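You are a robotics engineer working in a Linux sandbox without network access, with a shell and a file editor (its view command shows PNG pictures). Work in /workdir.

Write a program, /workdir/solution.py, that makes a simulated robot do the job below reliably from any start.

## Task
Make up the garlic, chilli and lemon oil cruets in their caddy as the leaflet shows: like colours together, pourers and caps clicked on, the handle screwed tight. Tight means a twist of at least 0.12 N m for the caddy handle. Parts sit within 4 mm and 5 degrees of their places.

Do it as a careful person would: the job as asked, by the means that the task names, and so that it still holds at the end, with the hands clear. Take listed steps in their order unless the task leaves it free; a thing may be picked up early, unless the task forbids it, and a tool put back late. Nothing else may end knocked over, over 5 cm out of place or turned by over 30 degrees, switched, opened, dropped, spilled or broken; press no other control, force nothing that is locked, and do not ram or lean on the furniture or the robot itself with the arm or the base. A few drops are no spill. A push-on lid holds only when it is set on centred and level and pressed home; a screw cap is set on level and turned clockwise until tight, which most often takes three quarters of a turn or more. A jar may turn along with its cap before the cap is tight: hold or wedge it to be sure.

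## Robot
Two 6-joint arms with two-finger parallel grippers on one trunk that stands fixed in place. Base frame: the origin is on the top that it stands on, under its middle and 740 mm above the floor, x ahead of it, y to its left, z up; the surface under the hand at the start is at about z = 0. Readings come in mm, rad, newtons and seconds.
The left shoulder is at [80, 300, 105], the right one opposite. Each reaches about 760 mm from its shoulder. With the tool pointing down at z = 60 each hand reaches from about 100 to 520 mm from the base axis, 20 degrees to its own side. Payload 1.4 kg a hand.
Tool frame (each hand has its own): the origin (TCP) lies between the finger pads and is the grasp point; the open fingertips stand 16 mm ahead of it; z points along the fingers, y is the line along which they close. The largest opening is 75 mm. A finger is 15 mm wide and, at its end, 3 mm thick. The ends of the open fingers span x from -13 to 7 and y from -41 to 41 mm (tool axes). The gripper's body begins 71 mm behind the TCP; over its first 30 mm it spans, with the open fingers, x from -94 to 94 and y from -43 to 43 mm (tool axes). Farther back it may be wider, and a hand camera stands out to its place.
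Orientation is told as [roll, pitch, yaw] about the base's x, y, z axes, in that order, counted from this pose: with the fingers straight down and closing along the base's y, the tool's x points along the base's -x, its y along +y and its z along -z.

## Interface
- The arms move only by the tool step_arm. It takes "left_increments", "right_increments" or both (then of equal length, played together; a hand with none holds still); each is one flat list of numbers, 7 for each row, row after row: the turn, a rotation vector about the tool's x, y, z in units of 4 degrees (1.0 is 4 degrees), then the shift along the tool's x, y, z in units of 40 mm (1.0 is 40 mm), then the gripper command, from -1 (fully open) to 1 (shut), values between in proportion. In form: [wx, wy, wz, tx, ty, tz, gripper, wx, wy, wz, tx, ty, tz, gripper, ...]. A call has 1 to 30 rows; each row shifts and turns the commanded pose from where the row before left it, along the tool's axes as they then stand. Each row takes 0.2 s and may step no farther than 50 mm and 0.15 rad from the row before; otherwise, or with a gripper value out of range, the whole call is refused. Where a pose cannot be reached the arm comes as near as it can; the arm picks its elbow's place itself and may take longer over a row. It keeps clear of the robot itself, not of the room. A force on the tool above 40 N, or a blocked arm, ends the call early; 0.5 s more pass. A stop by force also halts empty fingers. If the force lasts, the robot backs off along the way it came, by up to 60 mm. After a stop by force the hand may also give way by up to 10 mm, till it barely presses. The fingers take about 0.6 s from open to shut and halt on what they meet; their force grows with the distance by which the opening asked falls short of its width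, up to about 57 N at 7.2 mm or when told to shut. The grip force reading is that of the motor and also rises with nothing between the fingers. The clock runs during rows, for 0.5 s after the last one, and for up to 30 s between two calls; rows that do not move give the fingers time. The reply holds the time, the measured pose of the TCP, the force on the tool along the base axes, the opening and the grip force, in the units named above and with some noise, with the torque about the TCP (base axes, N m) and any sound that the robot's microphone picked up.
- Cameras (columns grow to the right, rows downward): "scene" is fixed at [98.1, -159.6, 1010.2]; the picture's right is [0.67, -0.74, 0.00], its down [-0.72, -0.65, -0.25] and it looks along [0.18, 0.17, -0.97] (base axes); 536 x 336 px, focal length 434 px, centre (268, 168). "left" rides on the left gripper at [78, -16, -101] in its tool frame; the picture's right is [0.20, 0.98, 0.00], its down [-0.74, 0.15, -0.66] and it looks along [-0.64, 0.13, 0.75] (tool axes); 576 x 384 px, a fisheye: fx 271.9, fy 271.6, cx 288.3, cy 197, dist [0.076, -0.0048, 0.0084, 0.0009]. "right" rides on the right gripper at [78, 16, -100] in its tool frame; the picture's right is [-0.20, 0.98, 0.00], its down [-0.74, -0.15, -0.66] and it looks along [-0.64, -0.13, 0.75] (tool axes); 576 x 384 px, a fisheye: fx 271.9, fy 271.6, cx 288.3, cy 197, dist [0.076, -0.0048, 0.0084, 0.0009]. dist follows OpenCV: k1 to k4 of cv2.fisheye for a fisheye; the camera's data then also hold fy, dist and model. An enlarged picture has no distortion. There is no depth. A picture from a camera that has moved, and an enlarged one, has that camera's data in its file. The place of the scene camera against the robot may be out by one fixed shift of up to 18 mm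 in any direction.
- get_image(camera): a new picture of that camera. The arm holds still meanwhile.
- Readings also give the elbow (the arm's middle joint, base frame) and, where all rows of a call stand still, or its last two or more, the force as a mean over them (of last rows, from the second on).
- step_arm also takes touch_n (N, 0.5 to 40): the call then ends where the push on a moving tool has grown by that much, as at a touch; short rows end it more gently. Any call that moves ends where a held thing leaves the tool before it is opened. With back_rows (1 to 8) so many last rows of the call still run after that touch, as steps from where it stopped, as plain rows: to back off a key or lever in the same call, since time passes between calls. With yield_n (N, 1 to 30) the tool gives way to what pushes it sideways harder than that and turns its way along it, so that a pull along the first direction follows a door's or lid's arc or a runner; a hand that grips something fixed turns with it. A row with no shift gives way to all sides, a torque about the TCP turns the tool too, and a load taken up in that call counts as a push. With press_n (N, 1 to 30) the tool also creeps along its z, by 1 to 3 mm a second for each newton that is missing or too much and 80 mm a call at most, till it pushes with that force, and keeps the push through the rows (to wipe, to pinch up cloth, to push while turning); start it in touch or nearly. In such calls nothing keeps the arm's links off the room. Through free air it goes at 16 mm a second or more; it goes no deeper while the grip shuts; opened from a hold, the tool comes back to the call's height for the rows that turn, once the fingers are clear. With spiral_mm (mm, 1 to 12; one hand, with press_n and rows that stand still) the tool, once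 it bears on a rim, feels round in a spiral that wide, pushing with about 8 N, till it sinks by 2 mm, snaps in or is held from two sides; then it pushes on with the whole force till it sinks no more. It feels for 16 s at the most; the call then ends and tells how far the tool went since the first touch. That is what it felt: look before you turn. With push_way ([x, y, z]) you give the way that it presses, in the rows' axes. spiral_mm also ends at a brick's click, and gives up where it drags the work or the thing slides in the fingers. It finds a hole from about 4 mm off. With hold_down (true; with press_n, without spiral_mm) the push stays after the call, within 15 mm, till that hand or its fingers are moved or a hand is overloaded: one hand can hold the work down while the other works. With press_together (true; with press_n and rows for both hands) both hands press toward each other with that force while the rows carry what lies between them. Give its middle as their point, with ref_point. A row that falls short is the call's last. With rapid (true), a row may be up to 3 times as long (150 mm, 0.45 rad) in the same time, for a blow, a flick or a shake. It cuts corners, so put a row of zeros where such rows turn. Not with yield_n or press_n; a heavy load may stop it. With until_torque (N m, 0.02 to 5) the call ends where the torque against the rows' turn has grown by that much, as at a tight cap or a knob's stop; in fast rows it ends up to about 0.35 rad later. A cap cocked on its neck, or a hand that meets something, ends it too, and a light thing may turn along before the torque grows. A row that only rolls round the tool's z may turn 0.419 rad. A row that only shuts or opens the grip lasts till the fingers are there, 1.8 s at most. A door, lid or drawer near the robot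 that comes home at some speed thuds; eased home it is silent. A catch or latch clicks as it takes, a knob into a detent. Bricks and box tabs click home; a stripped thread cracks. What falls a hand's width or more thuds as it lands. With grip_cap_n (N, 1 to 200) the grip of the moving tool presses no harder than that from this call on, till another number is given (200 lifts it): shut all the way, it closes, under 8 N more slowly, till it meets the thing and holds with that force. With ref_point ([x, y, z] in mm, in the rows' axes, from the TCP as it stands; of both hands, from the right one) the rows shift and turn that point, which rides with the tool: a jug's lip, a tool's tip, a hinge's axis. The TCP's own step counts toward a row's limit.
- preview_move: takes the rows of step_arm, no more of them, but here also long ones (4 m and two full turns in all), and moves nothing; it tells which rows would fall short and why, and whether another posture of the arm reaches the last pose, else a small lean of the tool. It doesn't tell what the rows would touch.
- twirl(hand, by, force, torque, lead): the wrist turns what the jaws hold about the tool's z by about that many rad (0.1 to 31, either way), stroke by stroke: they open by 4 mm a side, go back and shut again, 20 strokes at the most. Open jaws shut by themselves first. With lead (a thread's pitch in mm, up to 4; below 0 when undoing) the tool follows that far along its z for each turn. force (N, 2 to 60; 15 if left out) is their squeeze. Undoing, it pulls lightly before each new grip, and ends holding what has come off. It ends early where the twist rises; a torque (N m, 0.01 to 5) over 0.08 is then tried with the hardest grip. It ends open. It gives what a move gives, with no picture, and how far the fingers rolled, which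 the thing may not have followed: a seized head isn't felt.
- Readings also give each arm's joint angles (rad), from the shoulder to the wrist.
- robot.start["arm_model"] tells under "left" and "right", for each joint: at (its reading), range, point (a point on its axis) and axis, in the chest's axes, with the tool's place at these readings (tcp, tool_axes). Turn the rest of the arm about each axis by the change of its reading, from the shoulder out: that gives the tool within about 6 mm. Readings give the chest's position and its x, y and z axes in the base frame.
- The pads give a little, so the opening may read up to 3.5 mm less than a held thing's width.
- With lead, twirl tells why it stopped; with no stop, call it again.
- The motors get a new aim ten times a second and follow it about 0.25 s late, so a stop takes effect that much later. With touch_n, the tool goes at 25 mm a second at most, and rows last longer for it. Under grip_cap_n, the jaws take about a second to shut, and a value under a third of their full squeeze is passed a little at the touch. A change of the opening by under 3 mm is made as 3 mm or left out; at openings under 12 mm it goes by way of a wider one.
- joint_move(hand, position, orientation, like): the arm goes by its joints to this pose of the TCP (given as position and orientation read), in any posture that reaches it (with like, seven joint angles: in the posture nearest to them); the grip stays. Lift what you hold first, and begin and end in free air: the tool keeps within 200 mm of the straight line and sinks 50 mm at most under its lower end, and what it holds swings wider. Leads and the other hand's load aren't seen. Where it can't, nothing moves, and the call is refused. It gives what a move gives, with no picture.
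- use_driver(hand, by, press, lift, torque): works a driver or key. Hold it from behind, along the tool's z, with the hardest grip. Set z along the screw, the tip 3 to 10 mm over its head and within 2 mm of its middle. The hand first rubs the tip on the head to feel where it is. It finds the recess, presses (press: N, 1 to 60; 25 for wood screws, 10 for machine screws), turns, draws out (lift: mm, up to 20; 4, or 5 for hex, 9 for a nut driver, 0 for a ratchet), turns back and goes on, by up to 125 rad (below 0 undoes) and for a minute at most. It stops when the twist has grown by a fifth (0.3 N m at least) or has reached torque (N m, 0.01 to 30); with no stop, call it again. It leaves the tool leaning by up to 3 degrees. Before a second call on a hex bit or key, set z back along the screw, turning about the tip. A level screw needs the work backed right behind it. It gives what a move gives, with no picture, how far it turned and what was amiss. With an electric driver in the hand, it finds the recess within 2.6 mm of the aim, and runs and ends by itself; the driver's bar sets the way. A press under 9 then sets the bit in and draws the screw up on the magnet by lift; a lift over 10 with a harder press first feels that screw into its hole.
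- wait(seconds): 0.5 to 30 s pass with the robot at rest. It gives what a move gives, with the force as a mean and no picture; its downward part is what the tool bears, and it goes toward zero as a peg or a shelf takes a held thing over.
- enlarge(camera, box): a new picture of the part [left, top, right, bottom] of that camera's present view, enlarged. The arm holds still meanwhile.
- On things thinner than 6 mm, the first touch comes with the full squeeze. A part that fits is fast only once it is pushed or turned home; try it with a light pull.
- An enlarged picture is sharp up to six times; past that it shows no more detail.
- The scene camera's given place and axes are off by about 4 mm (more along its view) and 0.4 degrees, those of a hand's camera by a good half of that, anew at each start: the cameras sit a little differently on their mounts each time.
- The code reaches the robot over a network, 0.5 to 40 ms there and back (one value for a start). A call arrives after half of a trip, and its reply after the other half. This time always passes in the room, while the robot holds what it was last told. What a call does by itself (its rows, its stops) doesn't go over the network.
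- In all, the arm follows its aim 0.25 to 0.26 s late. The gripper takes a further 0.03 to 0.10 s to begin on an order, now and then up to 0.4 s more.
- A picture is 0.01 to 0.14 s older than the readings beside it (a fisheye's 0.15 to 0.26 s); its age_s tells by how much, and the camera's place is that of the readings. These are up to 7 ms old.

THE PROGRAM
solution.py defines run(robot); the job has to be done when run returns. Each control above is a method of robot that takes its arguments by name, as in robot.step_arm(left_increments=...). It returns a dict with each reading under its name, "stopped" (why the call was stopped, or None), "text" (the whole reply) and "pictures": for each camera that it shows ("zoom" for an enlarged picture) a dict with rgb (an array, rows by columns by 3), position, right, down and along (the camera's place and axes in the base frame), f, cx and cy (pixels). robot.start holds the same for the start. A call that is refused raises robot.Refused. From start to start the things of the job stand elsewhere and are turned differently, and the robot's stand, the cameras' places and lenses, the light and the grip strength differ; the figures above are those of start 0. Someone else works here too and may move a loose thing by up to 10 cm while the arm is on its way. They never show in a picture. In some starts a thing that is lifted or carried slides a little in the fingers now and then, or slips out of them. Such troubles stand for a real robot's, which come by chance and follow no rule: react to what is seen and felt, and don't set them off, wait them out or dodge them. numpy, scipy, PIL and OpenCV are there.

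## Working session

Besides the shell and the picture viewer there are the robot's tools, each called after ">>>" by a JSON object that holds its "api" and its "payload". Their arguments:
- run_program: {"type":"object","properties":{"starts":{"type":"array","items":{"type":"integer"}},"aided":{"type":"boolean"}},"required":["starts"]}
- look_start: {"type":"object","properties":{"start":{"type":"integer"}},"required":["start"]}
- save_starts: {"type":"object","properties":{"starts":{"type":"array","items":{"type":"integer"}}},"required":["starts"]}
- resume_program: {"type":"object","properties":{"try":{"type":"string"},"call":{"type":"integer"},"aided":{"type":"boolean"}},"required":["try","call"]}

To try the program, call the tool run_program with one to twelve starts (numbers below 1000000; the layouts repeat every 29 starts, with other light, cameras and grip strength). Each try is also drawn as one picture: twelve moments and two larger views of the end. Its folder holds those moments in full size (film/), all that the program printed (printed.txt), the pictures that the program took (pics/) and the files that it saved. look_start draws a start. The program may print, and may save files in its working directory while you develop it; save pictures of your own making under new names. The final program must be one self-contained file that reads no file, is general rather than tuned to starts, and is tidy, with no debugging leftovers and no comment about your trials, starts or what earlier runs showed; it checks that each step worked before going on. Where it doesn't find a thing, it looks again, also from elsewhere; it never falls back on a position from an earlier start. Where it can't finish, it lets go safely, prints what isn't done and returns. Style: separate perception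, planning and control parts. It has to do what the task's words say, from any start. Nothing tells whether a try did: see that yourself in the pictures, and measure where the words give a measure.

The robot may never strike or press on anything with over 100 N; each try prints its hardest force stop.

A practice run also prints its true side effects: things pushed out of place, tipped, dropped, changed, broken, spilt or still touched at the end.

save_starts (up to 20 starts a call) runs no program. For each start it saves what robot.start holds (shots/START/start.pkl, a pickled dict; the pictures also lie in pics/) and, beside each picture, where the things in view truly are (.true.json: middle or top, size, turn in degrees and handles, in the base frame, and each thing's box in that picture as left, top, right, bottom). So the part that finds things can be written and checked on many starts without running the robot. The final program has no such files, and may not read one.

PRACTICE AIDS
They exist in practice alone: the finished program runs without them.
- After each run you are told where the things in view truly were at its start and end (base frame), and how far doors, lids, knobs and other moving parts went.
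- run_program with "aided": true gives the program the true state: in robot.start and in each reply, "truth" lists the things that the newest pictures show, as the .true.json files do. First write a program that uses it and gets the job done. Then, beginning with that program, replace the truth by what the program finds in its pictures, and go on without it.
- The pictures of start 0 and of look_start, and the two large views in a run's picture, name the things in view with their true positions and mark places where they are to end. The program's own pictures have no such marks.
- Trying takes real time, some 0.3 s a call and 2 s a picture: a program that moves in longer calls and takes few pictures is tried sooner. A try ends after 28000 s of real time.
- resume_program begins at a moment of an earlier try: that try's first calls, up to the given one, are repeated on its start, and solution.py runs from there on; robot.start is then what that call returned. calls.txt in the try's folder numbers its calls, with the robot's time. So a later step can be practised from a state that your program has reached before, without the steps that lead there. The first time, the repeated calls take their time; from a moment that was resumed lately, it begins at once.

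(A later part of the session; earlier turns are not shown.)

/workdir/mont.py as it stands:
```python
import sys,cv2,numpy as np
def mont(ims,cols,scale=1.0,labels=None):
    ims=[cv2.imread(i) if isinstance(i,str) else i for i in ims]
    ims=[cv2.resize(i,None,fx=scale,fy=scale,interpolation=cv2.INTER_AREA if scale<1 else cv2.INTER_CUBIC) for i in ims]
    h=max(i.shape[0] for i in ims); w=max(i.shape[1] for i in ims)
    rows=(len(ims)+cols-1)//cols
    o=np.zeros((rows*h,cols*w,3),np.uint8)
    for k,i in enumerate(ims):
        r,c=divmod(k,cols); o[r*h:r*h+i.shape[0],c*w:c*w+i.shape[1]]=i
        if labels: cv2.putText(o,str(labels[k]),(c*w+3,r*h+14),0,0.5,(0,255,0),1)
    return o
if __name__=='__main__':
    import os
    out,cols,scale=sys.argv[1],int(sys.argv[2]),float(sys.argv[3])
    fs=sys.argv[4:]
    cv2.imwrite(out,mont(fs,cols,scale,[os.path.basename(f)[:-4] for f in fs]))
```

>>> {"api": "run_program", "payload": {"starts": [205,226,212,207,210,217]}}

```text
start 205: the program ran to its end; ended at 1336 s after 761 calls; force stops 0; side effects: none; picture: runs/030_start205/film.png
truly, at the start (base frame, mm): cruet caddy middle [183.0, 116.0, 15.0], turned 0.0 degrees; garlic oil cruet middle [206.0, 289.0, 62.0], turned -93.0 degrees; garlic infuser middle [340.0, -230.0, 54.0], turned -90.0 degrees; chilli oil cruet middle [318.0, 284.0, 62.0], turned -93.0 degrees; chilli infuser middle [340.0, -80.0, 54.0], turned -90.0 degrees; lemon oil cruet middle [233.0, 386.0, 62.0], turned -93.0 degrees; lemon infuser middle [340.0, -155.0, 54.0], turned -90.0 degrees; white pourer middle [262.0, -155.0, 33.0], turned -90.0 degrees; white spout cap middle [196.0, -85.0, 15.0], turned -90.0 degrees; red pourer middle [262.0, -233.0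, 33.0], turned -90.0 degrees; red spout cap middle [196.0, -155.0, 15.0], turned -90.0 degrees; yellow pourer middle [262.0, -77.0, 33.0], turned -90.0 degrees; yellow spout cap middle [173.0, -227.0, 12.0], turned 168.0 degrees; caddy handle middle [337.0, 381.0, 114.0], turned -93.0 degrees; cruet tray middle [270.0, 334.0, 13.0], turned -93.0 degrees; leaflet middle [543.0, -165.0, 133.0], turned -89.0 degrees
truly, at the end (base frame, mm): cruet caddy middle [186.0, 117.0, 15.0], turned -6.0 degrees; garlic oil cruet middle [192.0, 169.0, 72.0], turned -143.0 degrees; garlic infuser middle [193.0, 169.0, 94.0], turned -34.0 degrees; chilli oil cruet middle [139.0, 96.0, 72.0], turned -176.0 degrees; chilli infuser middle [138.0, 96.0, 94.0], turned -107.0 degrees; lemon oil cruet middle [228.0, 88.0, 72.0], turned 172.0 degrees; lemon infuser middle [230.0, 88.0, 94.0], turned -164.0 degrees; white pourer middle [192.0, 169.0, 147.0], turned -79.0 degrees; white spout cap middle [192.0, 169.0, 171.0], turned -74.0 degrees; red pourer middle [139.0, 96.0, 147.0], turned -64.0 degrees; red spout cap middle [139.0, 96.0, 171.0], turned -98.0 degrees; yellow pourer middle [228.0, 88.0, 147.0], turned -79.0 degrees; yellow spout cap middle [228.0, 88.0, 171.0], turned -177.0 degrees; caddy handle middle [186.0, 117.0, 124.0], turned -125.0 degrees; cruet tray middle [270.0, 334.0, 13.0], turned -93.0 degrees; pourer tray middle [262.0, -150.0, 13.0], turned -87.0 degrees
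Trying again: the right arm did not get through: stopped in row 4 (right hand): the held thing left the tool; the commanded pose is now the measured one
Trying again: the yellow infuser slipped out of the fingers
Trying again: the yellow cap is not where it was
calls 761 pics 162 cpu 222

start 226: the program ran to its end; ended at 1459 s after 816 calls; force stops 0; side effects: none; picture: runs/030_start226/film.png
truly, at the start (base frame, mm): cruet caddy middle [175.0, 91.0, 15.0], turned 3.0 degrees; garlic oil cruet middle [212.0, 274.0, 62.0], turned -97.0 degrees; garlic infuser middle [340.0, -230.0, 54.0], turned -90.0 degrees; chilli oil cruet middle [323.0, 261.0, 62.0], turned -97.0 degrees; chilli infuser middle [340.0, -80.0, 54.0], turned -90.0 degrees; lemon oil cruet middle [245.0, 369.0, 62.0], turned -97.0 degrees; lemon infuser middle [340.0, -155.0, 54.0], turned -90.0 degrees; white pourer middle [262.0, -155.0, 33.0], turned -90.0 degrees; white spout cap middle [196.0, -85.0, 15.0], turned -90.0 degrees; red pourer middle [262.0, -233.0, 33.0], turned -90.0 degrees; red spout cap middle [196.0, -155.0, 15.0], turned -90.0 degrees; yellow pourer middle [262.0, -77.0, 33.0], turned -90.0 degrees; yellow spout cap middle [185.0, -243.0, 12.0], turned -120.0 degrees; caddy handle middle [349.0, 357.0, 114.0], turned -97.0 degrees; cruet tray middle [279.0, 315.0, 13.0], turned -97.0 degrees; leaflet middle [534.0, -178.0, 133.0], turned -83.0 degrees
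truly, at the end (base frame, mm): cruet caddy middle [175.0, 91.0, 15.0], turned 2.0 degrees; garlic oil cruet middle [174.0, 143.0, 72.0], turned -156.0 degrees; garlic infuser middle [174.0, 143.0, 94.0], turned -29.0 degrees; chilli oil cruet middle [132.0, 63.0, 72.0], turned -155.0 degrees; lemon oil cruet middle [222.0, 67.0, 72.0], turned -155.0 degrees; lemon infuser middle [223.0, 68.0, 94.0], turned -59.0 degrees; white pourer middle [174.0, 143.0, 147.0], turned -46.0 degrees; white spout cap middle [174.0, 143.0, 171.0], turned -46.0 degrees; red pourer middle [132.0, 63.0, 147.0], turned -59.0 degrees; red spout cap middle [132.0, 63.0, 171.0], turned -14.0 degrees; yellow pourer middle [222.0, 67.0, 147.0], turned -75.0 degrees; yellow spout cap middle [222.0, 67.0, 171.0], turned -140.0 degrees; caddy handle middle [175.0, 91.0, 124.0], turned -128.0 degrees; cruet tray middle [279.0, 315.0, 13.0], turned -97.0 degrees; pourer tray middle [270.0, -155.0, 13.0], turned -90.0 degrees; leaflet middle [534.0, -178.0, 133.0], turned -83.0 degrees
Trying again: the yellow cap is not where it was
Trying again: the yellow cap needs another grasp
calls 816 pics 165 cpu 237

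start 212: the program ran to its end; ended at 1562 s after 861 calls; force stops 0; side effects: none; picture: runs/030_start212/film.png
truly, at the start (base frame, mm): cruet caddy middle [276.0, 152.0, 15.0], turned -29.0 degrees; garlic oil cruet middle [258.0, 337.0, 62.0], turned -90.0 degrees; garlic infuser middle [390.0, -180.0, 54.0], turned -90.0 degrees; chilli oil cruet middle [369.0, 337.0, 62.0], turned -90.0 degrees; chilli infuser middle [390.0, -30.0, 54.0], turned -90.0 degrees; lemon oil cruet middle [280.0, 435.0, 62.0], turned -90.0 degrees; lemon infuser middle [390.0, -105.0, 54.0], turned -90.0 degrees; white pourer middle [312.0, -105.0, 33.0], turned -90.0 degrees; white spout cap middle [246.0, -35.0, 15.0], turned -90.0 degrees; red pourer middle [312.0, -183.0, 33.0], turned -90.0 degrees; red spout cap middle [246.0, -105.0, 15.0], turned -90.0 degrees; yellow pourer middle [312.0, -27.0, 33.0], turned -90.0 degrees; yellow spout cap middle [193.0, -184.0, 7.0], turned -175.0 degrees; caddy handle middle [385.0, 435.0, 114.0], turned -90.0 degrees; cruet tray middle [320.0, 385.0, 13.0], turned -90.0 degrees; leaflet middle [585.0, -191.0, 133.0], turned -96.0 degrees
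truly, at the end (base frame, mm): cruet caddy middle [277.0, 155.0, 15.0], turned -33.0 degrees; garlic oil cruet middle [305.0, 199.0, 72.0], turned -152.0 degrees; garlic infuser middle [305.0, 198.0, 94.0], turned -62.0 degrees; chilli oil cruet middle [225.0, 157.0, 72.0], turned -137.0 degrees; chilli infuser middle [225.0, 158.0, 94.0], turned -93.0 degrees; lemon oil cruet middle [302.0, 109.0, 72.0], turned 178.0 degrees; lemon infuser middle [303.0, 109.0, 94.0], turned -92.0 degrees; white pourer middle [305.0, 199.0, 147.0], turned -62.0 degrees; white spout cap middle [305.0, 199.0, 171.0], turned -62.0 degrees; red pourer middle [225.0, 157.0, 147.0], turned -48.0 degrees; red spout cap middle [225.0, 157.0, 171.0], turned -76.0 degrees; yellow pourer middle [302.0, 109.0, 147.0], turned -78.0 degrees; yellow spout cap middle [302.0, 109.0, 171.0], turned 155.0 degrees; caddy handle middle [277.0, 155.0, 124.0], turned -107.0 degrees; cruet tray middle [320.0, 385.0, 13.0], turned -90.0 degrees; pourer tray middle [414.0, -229.0, 13.0], turned -179.0 degrees
Trying again: the right hand was stopped: stopped in row 3 (right hand): the force on the tool changed by as much as was asked; the commanded pose now lies on the row's line, as far along as the tool got
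Trying again: the fingers did not close on the yellow cap
Trying again: the fingers did not close on the yellow cap
Trying again: the fingers did not close on the yellow cap
Trying again: the fingers did not close on the yellow cap
Trying again: the right hand meets something
Trying again: the fingers did not close on the yellow cap
Trying again: the right arm did not get through: None
Trying again: the yellow cap did not stay where it was put
Trying again: the right hand meets something
Trying again: the left hand meets something
Trying again: the left hand meets something
Trying again: the left hand meets something
calls 861 pics 189 cpu 514

start 207: the program ran to its end; ended at 950 s after 755 calls; force stops 0; side effects: none; picture: runs/030_start207/film.png
truly, at the start (base frame, mm): cruet caddy middle [294.0, 166.0, 15.0], turned 103.0 degrees; garlic oil cruet middle [258.0, 337.0, 62.0], turned -90.0 degrees; garlic infuser middle [390.0, -180.0, 54.0], turned -90.0 degrees; chilli oil cruet middle [370.0, 337.0, 62.0], turned -90.0 degrees; chilli infuser middle [390.0, -30.0, 54.0], turned -90.0 degrees; lemon oil cruet middle [280.0, 435.0, 62.0], turned -90.0 degrees; lemon infuser middle [390.0, -105.0, 54.0], turned -90.0 degrees; white pourer middle [312.0, -105.0, 33.0], turned -90.0 degrees; white spout cap middle [246.0, -35.0, 15.0], turned -90.0 degrees; red pourer middle [312.0, -183.0, 33.0], turned -90.0 degrees; red spout cap middle [246.0, -105.0, 15.0], turned -90.0 degrees; yellow pourer middle [312.0, -27.0, 33.0], turned -90.0 degrees; yellow spout cap middle [235.0, -206.0, 12.0], turned -35.0 degrees; caddy handle middle [385.0, 435.0, 114.0], turned -90.0 degrees; cruet tray middle [320.0, 385.0, 13.0], turned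 -90.0 degrees; pourer tray middle [320.0, -105.0, 13.0], turned -90.0 degrees
truly, at the end (base frame, mm): cruet caddy middle [294.0, 166.0, 15.0], turned 103.0 degrees; garlic oil cruet middle [244.0, 155.0, 72.0], turned -167.0 degrees; garlic infuser middle [244.0, 154.0, 94.0], turned -30.0 degrees; chilli oil cruet middle [330.0, 128.0, 72.0], turned -151.0 degrees; chilli infuser middle [330.0, 128.0, 94.0], turned -76.0 degrees; lemon oil cruet middle [310.0, 216.0, 72.0], turned -152.0 degrees; lemon infuser middle [309.0, 217.0, 94.0], turned -61.0 degrees; white pourer middle [244.0, 155.0, 147.0], turned -75.0 degrees; white spout cap middle [244.0, 155.0, 171.0], turned -75.0 degrees; red pourer middle [330.0, 128.0, 147.0], turned -77.0 degrees; red spout cap middle [330.0, 128.0, 171.0], turned -56.0 degrees; yellow pourer middle [310.0, 216.0, 147.0], turned -45.0 degrees; yellow spout cap middle [323.0, -33.0, 15.0], turned -137.0 degrees; caddy handle middle [385.0, 435.0, 114.0], turned -90.0 degrees; cruet tray middle [320.0, 385.0, 13.0], turned -90.0 degrees; dishcloth middle [114.0, -603.0, 13.0], its own corners [[255.0, -570.0, 1.0], [194.0, -715.0, 1.0], [-2.0, -598.0, 1.0], [50.0, -442.0, 1.0]], 41% lying open
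Trying again: the yellow cap did not go in
Trying again: the yellow cap did not go in
Trying again: the yellow cap did not go in
Trying again: the yellow cap did not go in
Trying again: the yellow cap did not go in
Trying again: the yellow cap did not go in
Trying again: the yellow cap did not go in
Trying again: the yellow cap did not go in
Trying again: the yellow cap did not go in
Trying again: the yellow cap did not go in
Trying again: the yellow cap did not go in
Trying again: the yellow cap did not go in
Trying again: the yellow cap did not go in
Trying again: the yellow cap did not go in
Trying again: the yellow cap did not go in
Trying again: the yellow cap did not go in
Trying again: the yellow cap did not go in
Trying again: the yellow cap did not go in
Trying again: the yellow cap did not go in
Trying again: the yellow cap did not go in
Trying again: the yellow cap did not go in
Stopped, since the yellow cap will not go to its place. Not done: yellow cap, handle
calls 755 pics 166 cpu 168

start 210: the program ran to its end; ended at 1170 s after 698 calls; force stops 0; side effects: none; picture: runs/030_start210/film.png
truly, at the start (base frame, mm): cruet caddy middle [279.0, 53.0, 15.0], turned -166.0 degrees; garlic oil cruet middle [277.0, 238.0, 62.0], turned -86.0 degrees; garlic infuser middle [390.0, -280.0, 54.0], turned -90.0 degrees; chilli oil cruet middle [387.0, 250.0, 62.0], turned -84.0 degrees; chilli infuser middle [390.0, -130.0, 54.0], turned -90.0 degrees; lemon oil cruet middle [287.0, 338.0, 62.0], turned -84.0 degrees; lemon infuser middle [390.0, -205.0, 54.0], turned -90.0 degrees; white pourer middle [312.0, -205.0, 33.0], turned -90.0 degrees; white spout cap middle [246.0, -135.0, 15.0], turned -90.0 degrees; red pourer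 middle [312.0, -283.0, 33.0], turned -90.0 degrees; red spout cap middle [246.0, -205.0, 15.0], turned -90.0 degrees; yellow pourer middle [312.0, -127.0, 33.0], turned -90.0 degrees; yellow spout cap middle [222.0, -279.0, 12.0], turned 113.0 degrees; caddy handle middle [391.0, 349.0, 114.0], turned -84.0 degrees; cruet tray middle [332.0, 292.0, 13.0], turned -84.0 degrees; pourer tray middle [320.0, -205.0, 13.0], turned -90.0 degrees
truly, at the end (base frame, mm): cruet caddy middle [279.0, 53.0, 15.0], turned -166.0 degrees; garlic oil cruet middle [291.0, 2.0, 72.0], turned -122.0 degrees; garlic infuser middle [292.0, 1.0, 94.0], turned -44.0 degrees; chilli oil cruet middle [317.0, 89.0, 72.0], turned -128.0 degrees; chilli infuser middle [318.0, 89.0, 94.0], turned -89.0 degrees; lemon oil cruet middle [230.0, 68.0, 72.0], turned -158.0 degrees; lemon infuser middle [231.0, 68.0, 94.0], turned -44.0 degrees; white pourer middle [291.0, 2.0, 147.0], turned -60.0 degrees; white spout cap middle [291.0, 2.0, 171.0], turned -90.0 degrees; red pourer middle [317.0, 89.0, 147.0], turned -18.0 degrees; red spout cap middle [317.0, 89.0, 171.0], turned -61.0 degrees; yellow pourer middle [230.0, 68.0, 147.0], turned -89.0 degrees; yellow spout cap middle [230.0, 68.0, 171.0], turned -175.0 degrees; caddy handle middle [279.0, 53.0, 124.0], turned -99.0 degrees; cruet tray middle [332.0, 292.0, 13.0], turned -84.0 degrees; pourer tray middle [321.0, -201.0, 13.0], turned -92.0 degrees
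Trying again: the white cruet slipped out of the fingers
calls 698 pics 140 cpu 168

start 217: the program ran to its end; ended at 682 s after 455 calls; force stops 0; side effects: none; picture: runs/030_start217/film.png
truly, at the start (base frame, mm): cruet caddy middle [285.0, 89.0, 15.0], turned -89.0 degrees; garlic oil cruet middle [232.0, 274.0, 62.0], turned -85.0 degrees; garlic infuser middle [340.0, -230.0, 54.0], turned -90.0 degrees; chilli oil cruet middle [344.0, 283.0, 62.0], turned -85.0 degrees; chilli infuser middle [340.0, -80.0, 54.0], turned -90.0 degrees; lemon oil cruet middle [246.0, 373.0, 62.0], turned -85.0 degrees; lemon infuser middle [340.0, -155.0, 54.0], turned -90.0 degrees; white pourer middle [262.0, -155.0, 33.0], turned -90.0 degrees; white spout cap middle [196.0, -85.0, 15.0], turned -90.0 degrees; red pourer middle [262.0, -233.0, 33.0], turned -90.0 degrees; red spout cap middle [196.0, -155.0, 15.0], turned -90.0 degrees; yellow pourer middle [262.0, -77.0, 33.0], turned -90.0 degrees; yellow spout cap middle [179.0, -194.0, 12.0], turned -115.0 degrees; caddy handle middle [351.0, 382.0, 114.0], turned -85.0 degrees; cruet tray middle [290.0, 327.0, 13.0], turned -85.0 degrees; pourer tray middle [270.0, -155.0, 13.0], turned -90.0 degrees
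truly, at the end (base frame, mm): cruet caddy middle [285.0, 89.0, 15.0], turned -89.0 degrees; garlic oil cruet middle [337.0, 90.0, 72.0], turned -144.0 degrees; garlic infuser middle [337.0, 90.0, 94.0], turned -45.0 degrees; chilli oil cruet middle [258.0, 134.0, 72.0], turned -129.0 degrees; chilli infuser middle [259.0, 135.0, 94.0], turned -73.0 degrees; lemon oil cruet middle [260.0, 44.0, 72.0], turned 171.0 degrees; lemon infuser middle [261.0, 44.0, 94.0], turned -58.0 degrees; white pourer middle [337.0, 90.0, 147.0], turned -73.0 degrees; white spout cap middle [337.0, 90.0, 171.0], turned -59.0 degrees; red pourer middle [258.0, 134.0, 147.0], turned -13.0 degrees; red spout cap middle [258.0, 134.0, 171.0], turned -59.0 degrees; yellow pourer middle [260.0, 44.0, 147.0], turned -88.0 degrees; yellow spout cap middle [246.0, -186.0, 11.0], turned -33.0 degrees; caddy handle middle [351.0, 382.0, 114.0], turned -85.0 degrees; pourer tray middle [270.0, -155.0, 13.0], turned -90.0 degrees; cruet tray middle [290.0, 327.0, 13.0], turned -85.0 degrees
Trying again: the right arm has no free path
Trying again: the right arm has no free path
Trying again: the right arm has no free path
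Trying again: the right arm has no free path
Trying again: the right arm has no free path
Trying again: the right arm has no free path
Trying again: the right arm has no free path
Trying again: the right arm has no free path
Trying again: the right arm has no free path
Trying again: the right arm has no free path
Trying again: the right arm has no free path
Trying again: the right arm has no free path
Trying again: the right arm has no free path
Trying again: the right arm has no free path
Trying again: the right arm has no free path
Trying again: the right arm has no free path
Trying again: the right arm has no free path
Trying again: the right arm has no free path
Trying again: the right arm has no free path
Trying again: the right arm has no free path
Trying again: the right arm has no free path
Stopped, since the yellow cap will not go to its place. Not done: yellow cap, handle
calls 455 pics 112 cpu 154
```

```bash
cd /workdir; cat lg.sh; W=210 ./lg.sh 030_start217 "make_up \['yellow cap" 75
```

```text
#!/bin/bash
# lg.sh run 'from pattern' lines [grep filter]
f=$(ls -d runs/$1* | head -1)/log.txt
sed -n "/$2/,\$p" $f | grep -E "${4:-.}" | sed -E "s/\{'camera': '([lr])[a-z]*', 'box': /\1 /; s/, / /g; s/ +/ /g" | cut -c1-${W:-170} | head -$3
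== make_up ['yellow cap'] cpu 75
== pick ['yellow cap'] cpu 75
PLAN yellow cap ('right' 'cost 2.0 tilt -90 open 32' 'gap' 3.0 'w' 16 (8 'lean 90'))
#418 step l n=23 t=601.1 p=[241.1 384.3 314.2] F=[0.24 -0.59 -0.3] M=[0.01 -0.01 0.0] w=27.6 
 REACH right yellow cap 2.1
#419 step r n=18 t=605.4 p=[180.8 -194.0 69.8] F=[0.79 0.14 0.53] M=[0.03 0.03 0.0] w=31.7 
#420 PIC 103 {'camera': 'right'}
 caddy seen m0.66 t0.4 s1 v0.44 b4.0; m0.68 t0.4 s1 v0.45 b6.1; d [-2.66 0.3 -0.39] at [276.6 90.9 15. ] lean 0.2 
 yellow cruet seen m0.80 t0.8 s2 v0.53 b0.4; d [-0.48 -0.22 0.41] at [252. 44.7 71.4] lean 0.3 
 yellow cap seen m0.93 t0.9 s0 v1.00 b0.9; d [ 0.13 0.53 -0.28] at [ 175. -197.2 12.2] lean 90.2 
 white pourer seen m0.96 t1.6 s1 v0.48 b0.5; d [-0.28 0.03 0.23] at [329. 91.6 146.5] lean 0.3 
 white cruet seen m0.91 t1.1 s0 v0.30 b0.2; d [-0.05 -0.02 -0.02] at [328.5 91.6 71.2] lean 0.3 
 tray missing m0.36 t1.0 s0 v0.59 b0.4; d [0. 0. 0.] at [ 264.2 -155.6 5.1] lean 0.3 
#421 PIC 104 r [233 71 343 181]}
 yellow cap seen m0.97 t0.9 s0 v1.00 b0.1; d [ 0.11 -0. -0.14] at [ 174.9 -197.3 12.2] lean 90.1 
 WAY False m0.98 t0.9 s0 v1.00 b0.0; m0.98 t0.9 s0 v1.00 b0.0; m0.70 t0.9 s0 v1.00 b0.0; head -168
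#422 step r n=2 t=607.1 p=[179.4 -191.8 70.1] F=[-0.3 0.9 -0.1] M=[0.02 -0.01 0.02] w=31.7 
#423 step r n=3 t=608.2 p=[177.8 -193.9 46.6] F=[0.4 -0.4 0.4] M=[0.02 0.03 -0.02] w=31.7 
#424 PIC 105 r [232 94 342 204]}
 yellow cap seen m0.98 t1.0 s0 v1.00 b1.4; d [ 0.01 -0.04 -0.26] at [ 174.9 -197.3 12.2] lean 90.1 
 WAY False m0.98 t1.0 s0 v1.00 b0.0; m0.98 t1.0 s0 v1.00 b0.0; m0.71 t1.0 s0 v1.00 b0.0; head -168
#425 step r n=3 t=610.1 p=[179.4 -192.8 26.1] F=[-0.6 -0.9 -0.5] M=[-0.05 0.02 0.02] w=31.7 {'touch_n': 12} 
#426 step r n=2 t=611.0 p=[179.1 -194.0 25.6] F=[0.4 1.0 1.1] M=[-0.03 -0.03 0.0] w=31.7 
#427 step r n=2 t=611.9 p=[178.2 -194.4 24.6] F=[0.0 0.3 -0.2] M=[-0.02 0.03 -0.01] w=31.7 
#428 step r n=2 t=612.8 p=[179.0 -193.6 24.4] F=[0.0 0.1 0.7] M=[-0.01 0.01 0.02] w=31.7 
#429 PIC 106 r [232 115 342 225]}
 yellow cap seen m0.97 t1.0 s0 v1.00 b1.4; d [0.21 0.37 0.04] at [ 174.9 -197.3 12.2] lean 90.1 
 WAY False m0.97 t1.0 s0 v1.00 b0.0; m0.97 t1.0 s0 v1.00 b0.0; m0.76 t1.0 s0 v1.00 b0.0; head -168
== close_on ['' 'yellow cap'] cpu 117
#430 step r n=3 t=614.5 p=[178.3 -193.1 24.4] F=[-0.04 -0.53 -0.35] M=[0.0 -0.01 -0.01] w=14.2 
#431 step r n=4 t=615.8 p=[178.0 -193.3 52.6] F=[0.3 0.1 -0.1] M=[-0.01 -0.02 0.02] w=14.0 
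== carry ['yellow cap'] cpu 117
#432 step r n=17 t=619.9 p=[242.6 -184.1 70.2] F=[-1.22 -1.0 -0.7] M=[0.02 -0.02 -0.02] w=14.0 
#433 PIC 107 {'camera': 'right'}
 yellow cap seen m0.75 t0.7 s8 v0.46 b0.4; d [-0.62 -0.95 -0.52] at [ 239.2 -186.5 57.5] lean 90.0 
 tray seen m0.95 t1.0 s2 v0.63 b2.4; d [ 0.93 1.84 -0.29] at [ 264.1 -155.7 5.1] lean 0.3 
== set_down ['' 'yellow cap' ''] cpu 117
#434 step r n=5 t=621.7 p=[245.1 -181.6 32.6] F=[0.0 0.1 0.3] M=[0.03 -0.01 0.0] w=14.0 
#435 step r n=3 t=622.8 p=[243.7 -182.9 25.4] F=[1.1 0.3 3.9] M=[0.0 0.04 0.0] w=14.0 
#436 step r n=1 t=623.6 p=[243.8 -183.0 25.2] F=[0.7 0.6 5.8] M=[-0.05 0.03 -0.02] w=14.0 
#437 step r n=5 t=625.1 p=[243.8 -183.1 25.3] F=[-0.4 -0.1 3.1] M=[0.0 0.01 0.01] w=14.0 
#438 step r n=3 t=626.4 p=[243.3 -183.4 24.4] F=[-0.29 -0.15 1.07] M=[-0.05 0.03 -0.02] w=30.2 
#439 step r n=5 t=627.9 p=[243.0 -184.2 65.4] F=[0.9 0.5 0.0] M=[-0.01 -0.03 0.01] w=30.2 
#440 PIC 108 r [232 79 342 189]}
 yellow cap seen m0.98 t1.0 s0 v1.00 b3.5; d [0.46 0.34 0.13] at [ 239.7 -186.5 12. ] lean 90.0 
== pick ['yellow cap'] cpu 118
PLAN yellow cap ('right' 'cost 3.3 tilt -40 open 32' 'gap' 3.0 'w' 16 (4 'lean 0'))
 REACH right yellow cap 2.1
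#441 step r n=29 t=642.8 p=[237.3 -193.5 73.5] F=[0.63 -1.06 0.52] M=[-0.01 0.0 0.0] w=33.1 
#442 PIC 109 {'camera': 'right'}
 caddy seen m0.64 t0.4 s0 v0.96 b3.6; m0.64 t0.4 s0 v0.96 b6.1; d [-0.41 -0.15 -0.83] at [276.5 90.7 15. ] lean 0.2 
 red pourer seen m0.77 t0.8 s3 v0.40 b1.0; d [-0.08 0.24 -0.44] at [249.5 135.1 147.1] lean 0.3 
 yellow pourer seen m0.77 t0.9 s2 v0.37 b0.4; d [-0.69 0.06 0.32] at [252.1 44.7 147. ] lean 0.3 
 red infuser hidden m0.40 t1.0 s0 v0.17 b0.4; m0.47 t1.0 s0 v0.17 b4.1; d [0. 0. 0.] at [250. 134.8 93.5] lean 0.5 
 yellow infuser seen m0.58 t1.0 s0 v0.27 b0.3; m0.62 t1.0 s1 v0.27 b6.3; d [ 0.06 -0.03 0.03] at [252.8 44.9 93.3] lean 0.5 
 red cruet seen m0.80 t0.8 s0 v0.39 b0.3; d [ 0.02 -0.04 -0.04] at [249. 135. 71.6] lean 0.2 
 yellow cruet seen m0.82 t1.0 s0 v0.79 b0.3; d [-0.07 -0.02 -0. ] at [251.6 44.5 71.4] lean 0.3 
 red cap seen m0.75 t0.7 s0 v0.51 b0.5; d [-0.18 0.03 0.05] at [249.5 135. 171.3] lean 0.2 
 yellow cap seen m0.82 t0.8 s1 v1.00 b1.1; d [0.57 1.08 0.05] at [ 240.1 -185.5 12. ] lean 90.0 
 white cruet seen m0.73 t1.0 s1 v0.33 b0.2; d [ 0.04 -0.14 -0.23] at [328.3 91.3 71.2] lean 0.3 
 tray seen m0.54 t1.0 s0 v0.65 b0.5; d [0. 0.12 0.03] at [ 263.8 -155.8 5.1] lean 0.3 
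#443 PIC 110 r [214 22 324 132]}
 yellow cap seen m0.89 t0.8 s0 v1.00 b0.2; d [ 0.27 0.33 -0.2 ] at [ 240.6 -185.3 12. ] lean 90.0 
 WAY False m0.92 t0.9 s1 v1.00 b0.0; m0.92 t0.9 s1 v1.00 b0.0; m0.85 t0.9 s1 v1.00 b0.0; head -120
#444 step r n=4 t=645.3 p=[240.0 -193.0 45.8] F=[0.0 -1.0 0.3] M=[0.04 0.02 0.03] w=33.1 
#445 PIC 111 r [225 69 335 179]}
 yellow cap seen m0.84 t0.7 s0 v1.00 b1.6; d [0.54 0. 0.14] at [ 240.7 -185.2 11.9] lean 90.0 
 WAY False m0.18 t0.2 s0 v1.00 b0.0; m0.31 t0.5 s2 v1.00 b0.0; m0.33 t0.5 s2 v1.00 b0.0; head -120
#446 step r n=3 t=649.3 p=[239.4 -194.3 26.6] F=[0.0 0.7 1.0] M=[-0.02 0.03 -0.01] w=33.1 {'touch_n': 12} 
#447 step r n=2 t=650.2 p=[239.4 -193.4 26.5] F=[0.7 -0.5 -0.3] M=[-0.01 0.0 0.01] w=33.1 
#448 PIC 112 r [230 106 340 216]}
 yellow cap seen m0.77 t0.6 s0 v1.00 b1.3; d [-0.01 0.25 0.16] at [ 240.7 -185.1 11.9] lean 90.0 
 WAY False m0.24 t0.3 s0 v0.83 b0.0; m0.22 t0.3 s0 v0.85 b0.0; m0.80 t0.9 s2 v1.00 b0.0; head -124
#449 step r n=3 t=653.6 p=[237.4 -191.5 27.5] F=[0.4 -0.5 -0.9] M=[-0.01 -0.02 0.05] w=33.1 
#450 step r n=2 t=654.6 p=[237.5 -191.5 27.5] F=[-0.4 0.1 -0.5] M=[0.0 -0.01 0.04] w=33.1 
```

```bash
cd /workdir && W=210 ./lg.sh 030_start217 "^#450 " 30; ls runs/030_start217/state* | tail -30 | sed 's/.*state_//' | tr '\n' ' '; echo; W=200 ./lg.sh 030_start207 "make_up \['yellow cap" 150 "^(==|PLAN|PRINT|#.*step)|yellow cap|WAY"
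```

```text
#450 step r n=2 t=654.6 p=[237.5 -191.5 27.5] F=[-0.4 0.1 -0.5] M=[0.0 -0.01 0.04] w=33.1 
#451 step r n=2 t=655.5 p=[238.3 -191.9 26.9] F=[-1.1 0.9 -0.3] M=[-0.01 0.01 -0.04] w=33.1 
== close_on ['' 'yellow cap'] cpu 132
#452 step r n=3 t=656.8 p=[239.8 -191.7 28.3] F=[-0.9 0.33 -0.02] M=[-0.01 -0.04 0.03] w=14.0 
#453 step r n=4 t=658.1 p=[239.5 -191.8 57.3] F=[-0.4 -0.2 -1.1] M=[0.0 -0.05 0.01] w=14.0 
== carry ['yellow cap'] cpu 132
PRINT #453 Trying again: the right arm has no free path
== carry ['yellow cap'] cpu 133
PRINT #453 Trying again: the right arm has no free path
== carry ['yellow cap'] cpu 134
PRINT #453 Trying again: the right arm has no free path
== carry ['yellow cap'] cpu 134
PRINT #453 Trying again: the right arm has no free path
== carry ['yellow cap'] cpu 135
PRINT #453 Trying again: the right arm has no free path
== carry ['yellow cap'] cpu 136
PRINT #453 Trying again: the right arm has no free path
== carry ['yellow cap'] cpu 137
PRINT #453 Trying again: the right arm has no free path
== carry ['yellow cap'] cpu 138
PRINT #453 Trying again: the right arm has no free path
== carry ['yellow cap'] cpu 138
PRINT #453 Trying again: the right arm has no free path
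== carry ['yellow cap'] cpu 139
PRINT #453 Trying again: the right arm has no free path
== carry ['yellow cap'] cpu 140
PRINT #453 Trying again: the right arm has no free path
== carry ['yellow cap'] cpu 141
PRINT #453 Trying again: the right arm has no free path
== carry ['yellow cap'] cpu 141
102.pkl 126.pkl 13.pkl 158.pkl 171.pkl 194.pkl 206.pkl 230.pkl 251.pkl 275.pkl 286.pkl 29.pkl 314.pkl 327.pkl 352.pkl 363.pkl 385.pkl 398.pkl 417.pkl 431.pkl 440.pkl 453.pkl 48.pkl 59.pkl 73.pkl 83.pkl 
== make_up ['yellow cap'] cpu 78
== pick ['yellow cap'] cpu 78
PLAN yellow cap ('left' 'cost 3.1 tilt -45 open 32' 'gap' 3.0 'w' 16 (4 'lean 0'))
 REACH left yellow cap 1.3
#431 step l n=23 t=562.3 p=[234.8 -204.6 82.8] F=[-0.13 0.29 0.5] M=[0.02 0.0 0.01] w=32.2 
 yellow cap seen m0.92 t0.9 s2 v1.00 b3.3; d [-2.49 -1.24 0.78] at [ 233.2 -202. 11.8] lean 89.9 
 yellow cap seen m0.97 t1.0 s0 v1.00 b0.2; d [ 0. 0.02 -0.02] at [ 233.2 -202. 11.8] lean 89.9 
 WAY False m0.97 t1.0 s0 v1.00 b0.0; m0.97 t1.0 s0 v1.00 b0.0; m0.96 t1.0 s0 v1.00 b0.0; head 94
#434 step l n=2 t=563.7 p=[228.4 -203.7 77.7] F=[-0.5 2.0 0.0] M=[0.07 0.02 0.04] w=32.2 
#435 step l n=2 t=564.6 p=[229.0 -203.3 79.0] F=[-0.2 -0.5 -1.9] M=[-0.01 0.0 0.01] w=32.2 
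#436 step l n=3 t=565.7 p=[230.1 -206.8 65.2] F=[0.1 0.3 0.8] M=[0.03 -0.01 -0.01] w=32.2 
#437 step l n=2 t=566.6 p=[229.4 -203.0 53.7] F=[1.3 -3.2 -0.1] M=[0.05 0.02 0.04] w=32.2 
 yellow cap seen m0.69 t0.5 s1 v1.00 b2.0; m0.70 t0.5 s0 v1.00 b5.0; d [1.21 0. 0.77] at [ 233.2 -202. 11.8] lean 89.9 
 WAY False m0.21 t0.3 s0 v1.00 b0.0; m0.22 t0.2 s0 v1.00 b0.0; m0.70 t0.5 s5 v1.00 b0.0; head 94
#439 step l n=3 t=570.2 p=[230.6 -203.9 36.6] F=[0.1 0.2 0.4] M=[0.02 0.02 -0.02] w=32.2 {'touch_n': 12} 
 yellow cap seen m0.54 t0.3 s1 v1.00 b1.3; m0.51 t0.3 s0 v1.00 b5.0; d [ 0.55 0.3 -0.07] at [ 233.2 -202. 11.8] lean 89.9 
 WAY False m0.23 t0.2 s0 v1.00 b0.0; m0.39 t0.4 s1 v1.00 b0.0; m0.32 t0.3 s2 v1.00 b0.0; head 94
#441 step l n=2 t=573.7 p=[231.0 -203.7 36.5] F=[-0.1 0.6 0.6] M=[-0.01 0.01 0.02] w=32.2 
#442 step l n=2 t=574.6 p=[231.0 -203.9 36.1] F=[-0.4 1.4 1.0] M=[-0.02 0.0 0.02] w=32.2 
#443 step l n=2 t=575.5 p=[231.0 -203.9 36.1] F=[-0.9 1.1 -0.1] M=[-0.04 0.01 0.02] w=32.2 
#444 step l n=2 t=576.4 p=[232.2 -203.3 36.0] F=[-0.6 0.5 0.5] M=[-0.01 0.01 0.0] w=32.2 
== close_on ['' 'yellow cap'] cpu 87
#445 step l n=3 t=577.7 p=[232.2 -203.7 36.3] F=[-0.28 0.35 0.76] M=[0.03 -0.01 0.04] w=13.8 
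#446 step l n=4 t=579.0 p=[232.1 -203.4 61.4] F=[0.4 -0.8 -0.8] M=[-0.05 -0.02 -0.04] w=13.8 
== carry ['yellow cap'] cpu 87
#447 step l n=30 t=586.0 p=[281.6 -87.5 75.1] F=[0.55 -0.81 0.4] M=[0.01 0.04 0.02] w=13.8 
#448 step l n=1 t=586.7 p=[281.6 -87.5 75.1] F=[0.29 -0.14 0.22] M=[0.01 0.03 -0.03] w=13.8 
 yellow cap seen m0.74 t0.8 s0 v0.65 b0.6; d [0.09 0. 0.13] at [294.4 -74.9 66.1] lean 5.6 
== set_down ['' 'yellow cap' ''] cpu 88
#450 step l n=5 t=588.7 p=[280.4 -87.6 32.9] F=[-0.3 -0.2 0.8] M=[0.07 0.0 0.0] w=13.8 
#451 step l n=3 t=589.8 p=[280.7 -86.3 27.3] F=[0.3 0.1 0.6] M=[0.01 -0.04 0.01] w=13.8 
#452 step l n=1 t=590.5 p=[278.4 -87.5 26.1] F=[0.4 -1.6 5.0] M=[0.07 -0.02 0.0] w=13.8 
#453 step l n=5 t=592.0 p=[279.7 -87.0 27.5] F=[0.0 -0.5 1.4] M=[0.04 0.04 0.03] w=13.8 
#454 step l n=3 t=593.4 p=[279.3 -86.9 27.0] F=[0.12 -0.02 1.0] M=[0.02 -0.05 -0.02] w=29.8 
#455 step l n=5 t=594.9 p=[279.9 -86.3 63.3] F=[0.5 0.1 -1.0] M=[0.01 -0.04 0.01] w=29.8 
 yellow cap seen m0.87 t0.4 s1 v1.00 b3.6; d [ 0.27 -0.25 1.47] at [290.4 -74.5 15.1] lean 0.0 
== pick ['yellow cap'] cpu 89
PLAN yellow cap ('left' 'cost 0.2 tilt 20 open 32' 'gap' 3.0 'w' 16 None)
 REACH left yellow cap 1.4
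#457 step l n=30 t=602.1 p=[287.7 -84.2 82.8] F=[0.26 -0.75 0.63] M=[0.02 0.01 0.02] w=32.8 
#458 step l n=1 t=602.9 p=[287.7 -84.2 82.8] F=[0.01 -0.87 0.48] M=[0.03 0.04 0.02] w=32.8 
 yellow cap seen m0.77 t0.6 s1 v1.00 b2.8; d [ 1.04 -1.14 1.48] at [290.5 -74.6 15.1] lean 0.0 
 yellow cap seen m0.83 t0.6 s0 v1.00 b0.2; d [-0.03 0.06 0.16] at [291.1 -74.1 15.1] lean 0.0 
#461 step l n=2 t=604.1 p=[290.7 -83.4 83.4] F=[-0.9 1.3 -1.0] M=[-0.03 -0.01 -0.01] w=32.8 
#462 step l n=4 t=605.4 p=[290.6 -83.6 56.6] F=[0.8 0.5 -0.4] M=[0.01 0.02 0.02] w=32.8 
 yellow cap seen m0.80 t0.7 s0 v1.00 b1.6; d [ 0.06 -0.17 0.35] at [291.1 -74.1 15.2] lean 0.0 
#464 step l n=3 t=607.2 p=[291.2 -85.0 33.6] F=[0.5 -0.3 1.5] M=[0.03 0.03 -0.04] w=32.8 {'touch_n': 12} 
#465 step l n=2 t=608.2 p=[293.1 -82.8 32.5] F=[-0.9 0.2 0.4] M=[0.03 0.0 0.01] w=32.8 
#466 step l n=2 t=609.1 p=[292.5 -83.3 32.8] F=[-1.0 1.7 -0.7] M=[-0.02 0.01 0.02] w=32.8 
#467 step l n=2 t=610.0 p=[291.6 -83.8 32.6] F=[-1.4 0.6 -0.4] M=[0.0 0.02 0.02] w=32.8 
 yellow cap seen m0.60 t0.4 s4 v1.00 b1.5; m0.60 t0.4 s0 v1.00 b5.1; d [-1.3 -1.05 0.3 ] at [291. -74.1 15.2] lean 0.0 
#469 step l n=2 t=611.4 p=[290.2 -84.4 32.8] F=[0.4 1.3 -0.5] M=[-0.02 -0.02 0.0] w=32.8 
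== close_on ['' 'yellow cap'] cpu 90
#470 step l n=3 t=612.7 p=[290.1 -84.5 32.8] F=[0.93 -0.71 0.19] M=[-0.01 0.0 0.02] w=14.6 
#471 step l n=4 t=614.0 p=[289.2 -83.2 59.0] F=[0.0 0.1 0.2] M=[0.01 0.0 -0.01] w=14.6 
== carry ['yellow cap'] cpu 90
#472 step l n=26 t=620.2 p=[305.5 209.3 217.4] F=[1.18 -0.52 1.75] M=[-0.01 0.03 0.02] w=14.5 
 yellow cap seen m0.52 t0.5 s2 v0.43 b0.6; m0.61 t0.5 s1 v0.37 b3.9; d [ 0.68 -0.15 0.51] at [300.7 214.7 205. ] lean 0.9 
== insert ['' 'yellow cap'] cpu 92
#474 step l n=2 t=622.2 p=[305.2 211.9 207.4] F=[0.0 0.4 0.6] M=[-0.04 0.02 0.03] w=14.5 
#475 step l n=2 t=623.1 p=[306.6 212.4 206.9] F=[0.3 -0.5 0.3] M=[0.01 0.04 0.0] w=14.5 
 yellow cap hidden m0.43 t0.4 s0 v0.38 b0.2; m0.52 t0.4 s1 v0.36 b4.0; d [0. 0. 0.] at [301.6 217.6 194.4] lean 0.5 
 REL yellow cap off [-0.25 -0.1 23.26] lean 0.4 sig [0.47 0.63 0.64] true 
#477 step l n=2 t=624.6 p=[308.0 211.9 205.1] F=[-0.2 -0.5 -0.5] M=[-0.02 0.04 0.02] w=14.5 
#478 step l n=2 t=625.5 p=[307.4 213.1 202.6] F=[0.1 -0.7 0.8] M=[-0.01 0.02 0.02] w=14.5 
 yellow cap hidden m0.48 t0.4 s0 v0.38 b0.3; m0.53 t0.4 s0 v0.36 b4.0; d [0. 0. 0.] at [302.5 218.4 190. ] lean 0.4 
 REL yellow cap off [ 0.52 0.78 18.95] lean 0.2 sig [0.47 0.64 0.63] true 
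#480 step l n=2 t=627.8 p=[307.2 212.4 202.8] F=[1.4 0.5 -0.2] M=[-0.02 0.02 -0.02] w=14.5 
#481 step l n=2 t=628.7 p=[307.6 212.3 201.2] F=[1.0 -0.1 0.4] M=[0.0 0.01 -0.02] w=14.5 
#482 step l n=3 t=629.8 p=[307.4 212.3 200.7] F=[1.1 0.7 3.8] M=[0.04 0.07 -0.03] w=14.5 
#483 step l n=1 t=630.5 p=[306.9 212.4 200.3] F=[1.1 -0.5 6.5] M=[0.01 0.02 0.01] w=14.5 
#484 step l n=1 t=631.3 p=[307.1 213.1 199.7] F=[-3.0 0.9 7.9] M=[-0.02 -0.03 0.0] w=14.5 
#485 step l n=5 t=632.8 p=[307.9 212.6 200.9] F=[-0.5 0.0 3.7] M=[0.04 0.05 0.02] w=14.5 
PRINT #485 Trying again: the yellow cap did not go in
== carry ['yellow cap'] cpu 94
#486 step l n=2 t=633.9 p=[305.7 212.7 205.9] F=[-2.3 0.5 -2.4] M=[-0.05 -0.01 -0.02] w=14.5 
== insert ['' 'yellow cap'] cpu 94
#487 step l n=2 t=634.8 p=[307.3 212.0 206.9] F=[1.2 -0.8 0.8] M=[-0.02 0.01 0.0] w=14.5 
 yellow cap hidden m0.46 t0.4 s0 v0.38 b1.1; m0.51 t0.4 s1 v0.38 b4.1; d [0. 0. 0.] at [302.6 218.2 194.3] lean 0.3 
 REL yellow cap off [ 0.66 0.61 23.23] lean 0.1 sig [0.8 1.26 1.24] true 
#489 step l n=2 t=637.3 p=[307.1 211.4 204.6] F=[1.0 -0.3 1.2] M=[-0.04 0.01 -0.01] w=14.5 
 yellow cap hidden m0.46 t0.4 s0 v0.38 b1.1; m0.52 t0.4 s0 v0.38 b4.1; d [0. 0. 0.] at [302.4 217.8 191.8] lean 0.4 
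 REL yellow cap off [ 0.45 0.16 20.79] lean 0.2 sig [0.79 1.25 1.22] true 
#491 step l n=2 t=639.6 p=[306.0 211.6 203.0] F=[0.2 -0.3 0.0] M=[0.0 0.04 -0.01] w=14.5 
#492 step l n=2 t=640.6 p=[306.4 210.6 202.8] F=[0.7 0.1 1.0] M=[0.04 0.01 -0.02] w=14.5 
#493 step l n=2 t=641.5 p=[306.6 211.2 201.7] F=[0.7 0.0 0.2] M=[0.0 0.0 0.0] w=14.5 
#494 step l n=2 t=642.4 p=[306.9 211.5 201.2] F=[0.6 -1.2 2.4] M=[-0.01 0.04 0.02] w=14.5 
#495 step l n=1 t=643.1 p=[306.5 212.1 201.0] F=[1.3 0.9 5.2] M=[0.06 0.0 0.0] w=14.5 
#496 step l n=1 t=643.8 p=[306.2 212.0 200.1] F=[-1.1 -0.7 6.5] M=[-0.02 -0.01 -0.01] w=14.5 
#497 step l n=5 t=645.3 p=[307.0 211.9 200.8] F=[0.1 -0.8 2.0] M=[0.04 0.03 0.04] w=14.5 
PRINT #497 Trying again: the yellow cap did not go in
== carry ['yellow cap'] cpu 97
#498 step l n=2 t=646.2 p=[306.7 211.5 210.0] F=[-1.3 -0.4 -1.1] M=[0.0 -0.01 -0.03] w=14.5 
== insert ['' 'yellow cap'] cpu 97
#499 step l n=2 t=647.1 p=[307.0 211.5 209.5] F=[-0.3 -0.2 -0.2] M=[0.02 0.04 -0.03] w=14.5 
#500 step l n=2 t=648.0 p=[306.8 211.3 207.4] F=[0.7 -0.1 0.2] M=[0.0 -0.01 0.01] w=14.5 
 yellow cap hidden m0.47 t0.4 s0 v0.38 b1.5; m0.52 t0.4 s1 v0.37 b4.1; d [0. 0. 0.] at [301.9 217.4 194.9] lean 0.7 
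 REL yellow cap off [-0.11 -0.25 23.83] lean 0.4 sig [1.02 1.66 1.62] true 
#502 step r n=30 t=656.5 p=[183.9 133.4 189.1] F=[0.7 0.7 0.7] M=[-0.07 0.03 0.02] w=75.0 
#503 step r n=2 t=657.4 p=[183.7 133.5 189.0] F=[0.33 -0.48 -0.25] M=[0.01 -0.01 0.03] w=75.0 
 yellow cap seen m0.72 t1.0 s10 v0.38 b1.5; m0.85 t1.0 s2 v0.37 b4.0; d [ 5.48 -1.85 -0.34] at [307.3 215.7 194.6] lean 0.7 
 REL yellow cap off [ 5.2 2.22 23.38] lean 0.4 sig [1.34 0.59 0.36] true 
#506 step r n=14 t=663.2 p=[178.6 126.6 190.6] F=[-0.15 -2.69 -1.63] M=[-0.01 0.0 0.02] w=75.0 
 yellow cap missing m0.32 t0.7 s0 v0.46 b0.3; m0.58 t0.8 s0 v0.57 b3.8; d [0. 0. 0.] at [306.9 216.2 194.8] lean 0.7 
 yellow cap missing m0.26 t0.6 s1 v0.44 b0.2; m0.48 t0.6 s1 v0.52 b3.7; d [0. 0. 0.] at [306.5 216.5 194.9] lean 0.8 
 REL yellow cap off [ 3.88 1.67 23.69] lean 0.5 sig [1.17 0.53 0.33] true 
#509 step l n=2 t=666.7 p=[302.9 209.2 204.5] F=[1.2 0.5 2.4] M=[0.01 0.07 0.03] w=14.5 
 yellow cap hidden m0.43 t0.4 s6 v0.33 b0.4; m0.55 t0.4 s1 v0.36 b3.8; d [0. 0. 0.] at [301.1 214.2 193.4] lean 0.8 
 REL yellow cap off [-2.43 -2.83 22.23] lean 0.5 sig [0.68 0.58 0.47] true 
 yellow cap missing m0.27 t0.6 s8 v0.41 b0.4; m0.44 t0.6 s1 v0.46 b3.8; d [0. 0. 0.] at [301.1 214.3 193.4] lean 0.8 
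 REL yellow cap off [-2.43 -2.84 22.22] lean 0.5 sig [0.68 0.58 0.47] true 
#512 step r n=30 t=675.3 p=[235.3 -387.2 326.1] F=[0.4 -0.5 3.4] M=[-0.02 0.01 0.06] w=75.0 
#513 step r n=6 t=677.0 p=[233.4 -386.2 296.9] F=[-0.09 0.11 1.01] M=[0.05 0.0 -0.02] w=75.0 
#514 step l n=2 t=677.9 p=[305.0 211.6 201.6] F=[1.0 -0.2 0.5] M=[-0.01 -0.02 0.04] w=14.5 
#515 step l n=2 t=678.8 p=[305.2 212.4 201.7] F=[0.4 -0.9 0.9] M=[0.0 0.01 -0.02] w=14.5 
#516 step l n=2 t=679.7 p=[305.2 212.4 201.7] F=[0.3 0.5 -0.7] M=[0.01 -0.01 0.0] w=14.5 
#517 step l n=2 t=680.6 p=[306.2 212.1 201.6] F=[0.1 0.1 -0.7] M=[0.03 0.01 0.03] w=14.5 
#518 step l n=2 t=681.5 p=[306.3 211.9 201.3] F=[0.3 0.0 3.2] M=[0.04 0.01 -0.01] w=14.5 
#519 step l n=1 t=682.2 p=[306.1 212.3 200.3] F=[-1.1 1.8 3.3] M=[0.01 -0.04 0.0] w=14.5 
#520 step l n=1 t=683.0 p=[306.0 212.1 199.9] F=[0.3 0.8 8.4] M=[0.03 0.05 -0.04] w=14.5 
#521 step l n=5 t=684.5 p=[306.9 211.6 200.8] F=[-3.2 0.6 1.8] M=[-0.01 -0.01 0.06] w=14.5 
PRINT #521 Trying again: the yellow cap did not go in
== carry ['yellow cap'] cpu 106
#522 step l n=2 t=685.4 p=[304.3 212.0 205.3] F=[-1.7 0.6 -1.5] M=[0.01 -0.01 -0.02] w=14.5 
== insert ['' 'yellow cap'] cpu 106
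#523 step l n=2 t=686.3 p=[306.0 210.8 206.9] F=[0.3 -0.2 1.3] M=[0.0 0.0 -0.02] w=14.5 
#524 step l n=2 t=687.2 p=[306.1 211.8 205.8] F=[0.0 -1.2 1.1] M=[-0.03 0.0 0.03] w=14.5 
 yellow cap hidden m0.47 t0.4 s2 v0.37 b1.0; m0.53 t0.4 s1 v0.37 b3.7; d [0. 0. 0.] at [303.7 217.6 194.1] lean 0.6 
 REL yellow cap off [ 0.85 -0.71 22.88] lean 0.3 sig [0.93 1.25 1.21] true 
#526 step l n=2 t=689.9 p=[304.9 212.8 203.7] F=[1.2 0.1 0.9] M=[0.01 0.01 0.01] w=14.5 
 yellow cap seen m0.53 t0.4 s2 v0.37 b1.0; m0.56 t0.4 s1 v0.36 b3.7; d [-0.97 0.38 -0.91] at [301.6 219. 191.2] lean 1.1 
 REL yellow cap off [-1.49 0.63 19.94] lean 0.9 sig [0.58 0.71 0.75] true 
#528 step l n=2 t=692.4 p=[306.2 212.3 203.0] F=[-0.6 -0.6 -0.6] M=[0.0 -0.03 0.03] w=14.5 
#529 step l n=2 t=693.3 p=[306.4 212.1 201.4] F=[-0.9 -0.5 2.6] M=[0.03 0.05 -0.01] w=14.5 
#530 step l n=3 t=694.4 p=[306.8 212.3 201.0] F=[-1.1 0.4 3.1] M=[0.03 0.04 0.02] w=14.5 
#531 step l n=1 t=695.1 p=[306.5 212.4 200.3] F=[-0.1 -0.8 6.4] M=[-0.02 0.04 0.0] w=14.5 
#532 step l n=1 t=695.8 p=[306.4 212.4 199.8] F=[-1.2 0.5 9.8] M=[0.02 0.07 -0.03] w=14.5 
#533 step l n=5 t=697.3 p=[307.2 212.5 200.7] F=[-1.3 1.2 4.8] M=[0.0 0.05 -0.02] w=14.5 
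PRINT #533 Trying again: the yellow cap did not go in
== carry ['yellow cap'] cpu 110
#534 step l n=2 t=698.2 p=[306.3 213.1 203.7] F=[-0.8 0.7 -0.9] M=[-0.01 -0.02 -0.03] w=14.5 
== insert ['' 'yellow cap'] cpu 110
#535 step l n=2 t=699.1 p=[306.6 212.5 208.9] F=[0.7 0.6 0.4] M=[0.0 -0.01 -0.01] w=14.5 
 yellow cap hidden m0.50 t0.4 s0 v0.35 b1.1; m0.54 t0.4 s1 v0.36 b4.2; d [0. 0. 0.] at [303.8 219.4 196.3] lean 0.2 
 REL yellow cap off [ 0.95 0.96 25.09] lean 0.3 sig [0.86 1.29 1.3 ] true 
#537 step l n=2 t=701.7 p=[305.3 211.1 205.1] F=[1.0 -0.6 0.6] M=[-0.01 0.03 0.01] w=14.5 
 yellow cap hidden m0.44 t0.4 s0 v0.35 b1.1; m0.51 t0.4 s1 v0.37 b4.2; d [0. 0. 0.] at [302.3 218. 192.3] lean 0.4 
 REL yellow cap off [-0.64 -0.41 21.05] lean 0.1 sig [0.85 1.29 1.28] true 
#539 step l n=2 t=703.9 p=[305.4 211.5 202.3] F=[0.6 0.0 1.0] M=[-0.04 0.03 -0.02] w=14.5 
#540 step l n=2 t=704.8 p=[305.4 211.3 202.3] F=[-1.0 -0.1 -0.5] M=[-0.01 0.03 -0.04] w=14.5 
```

```bash
cd /workdir && sed -n '/^#431 /,/^#505/p' runs/030_start207/log.txt | grep PIC | awk '{print $1,$3}' | tr '\n' ';'; f=runs/030_start207/ov; python3 mont.py m.png 4 0.45 $f/102.jpg $f/103.jpg $f/104.jpg $f/105.jpg $f/106.jpg $f/107.jpg $f/108.jpg $f/109.jpg $f/110.jpg $f/111.jpg $f/112.jpg $f/113.jpg $f/114.jpg $f/115.jpg $f/116.jpg $f/117.jpg
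```

```text
#432 104;#433 105;#438 106;#440 107;#449 108;#456 109;#459 110;#460 111;#463 112;#468 113;#473 114;#476 115;#479 116;#488 117;#490 118;#501 119;#504 120;#505 121;
```

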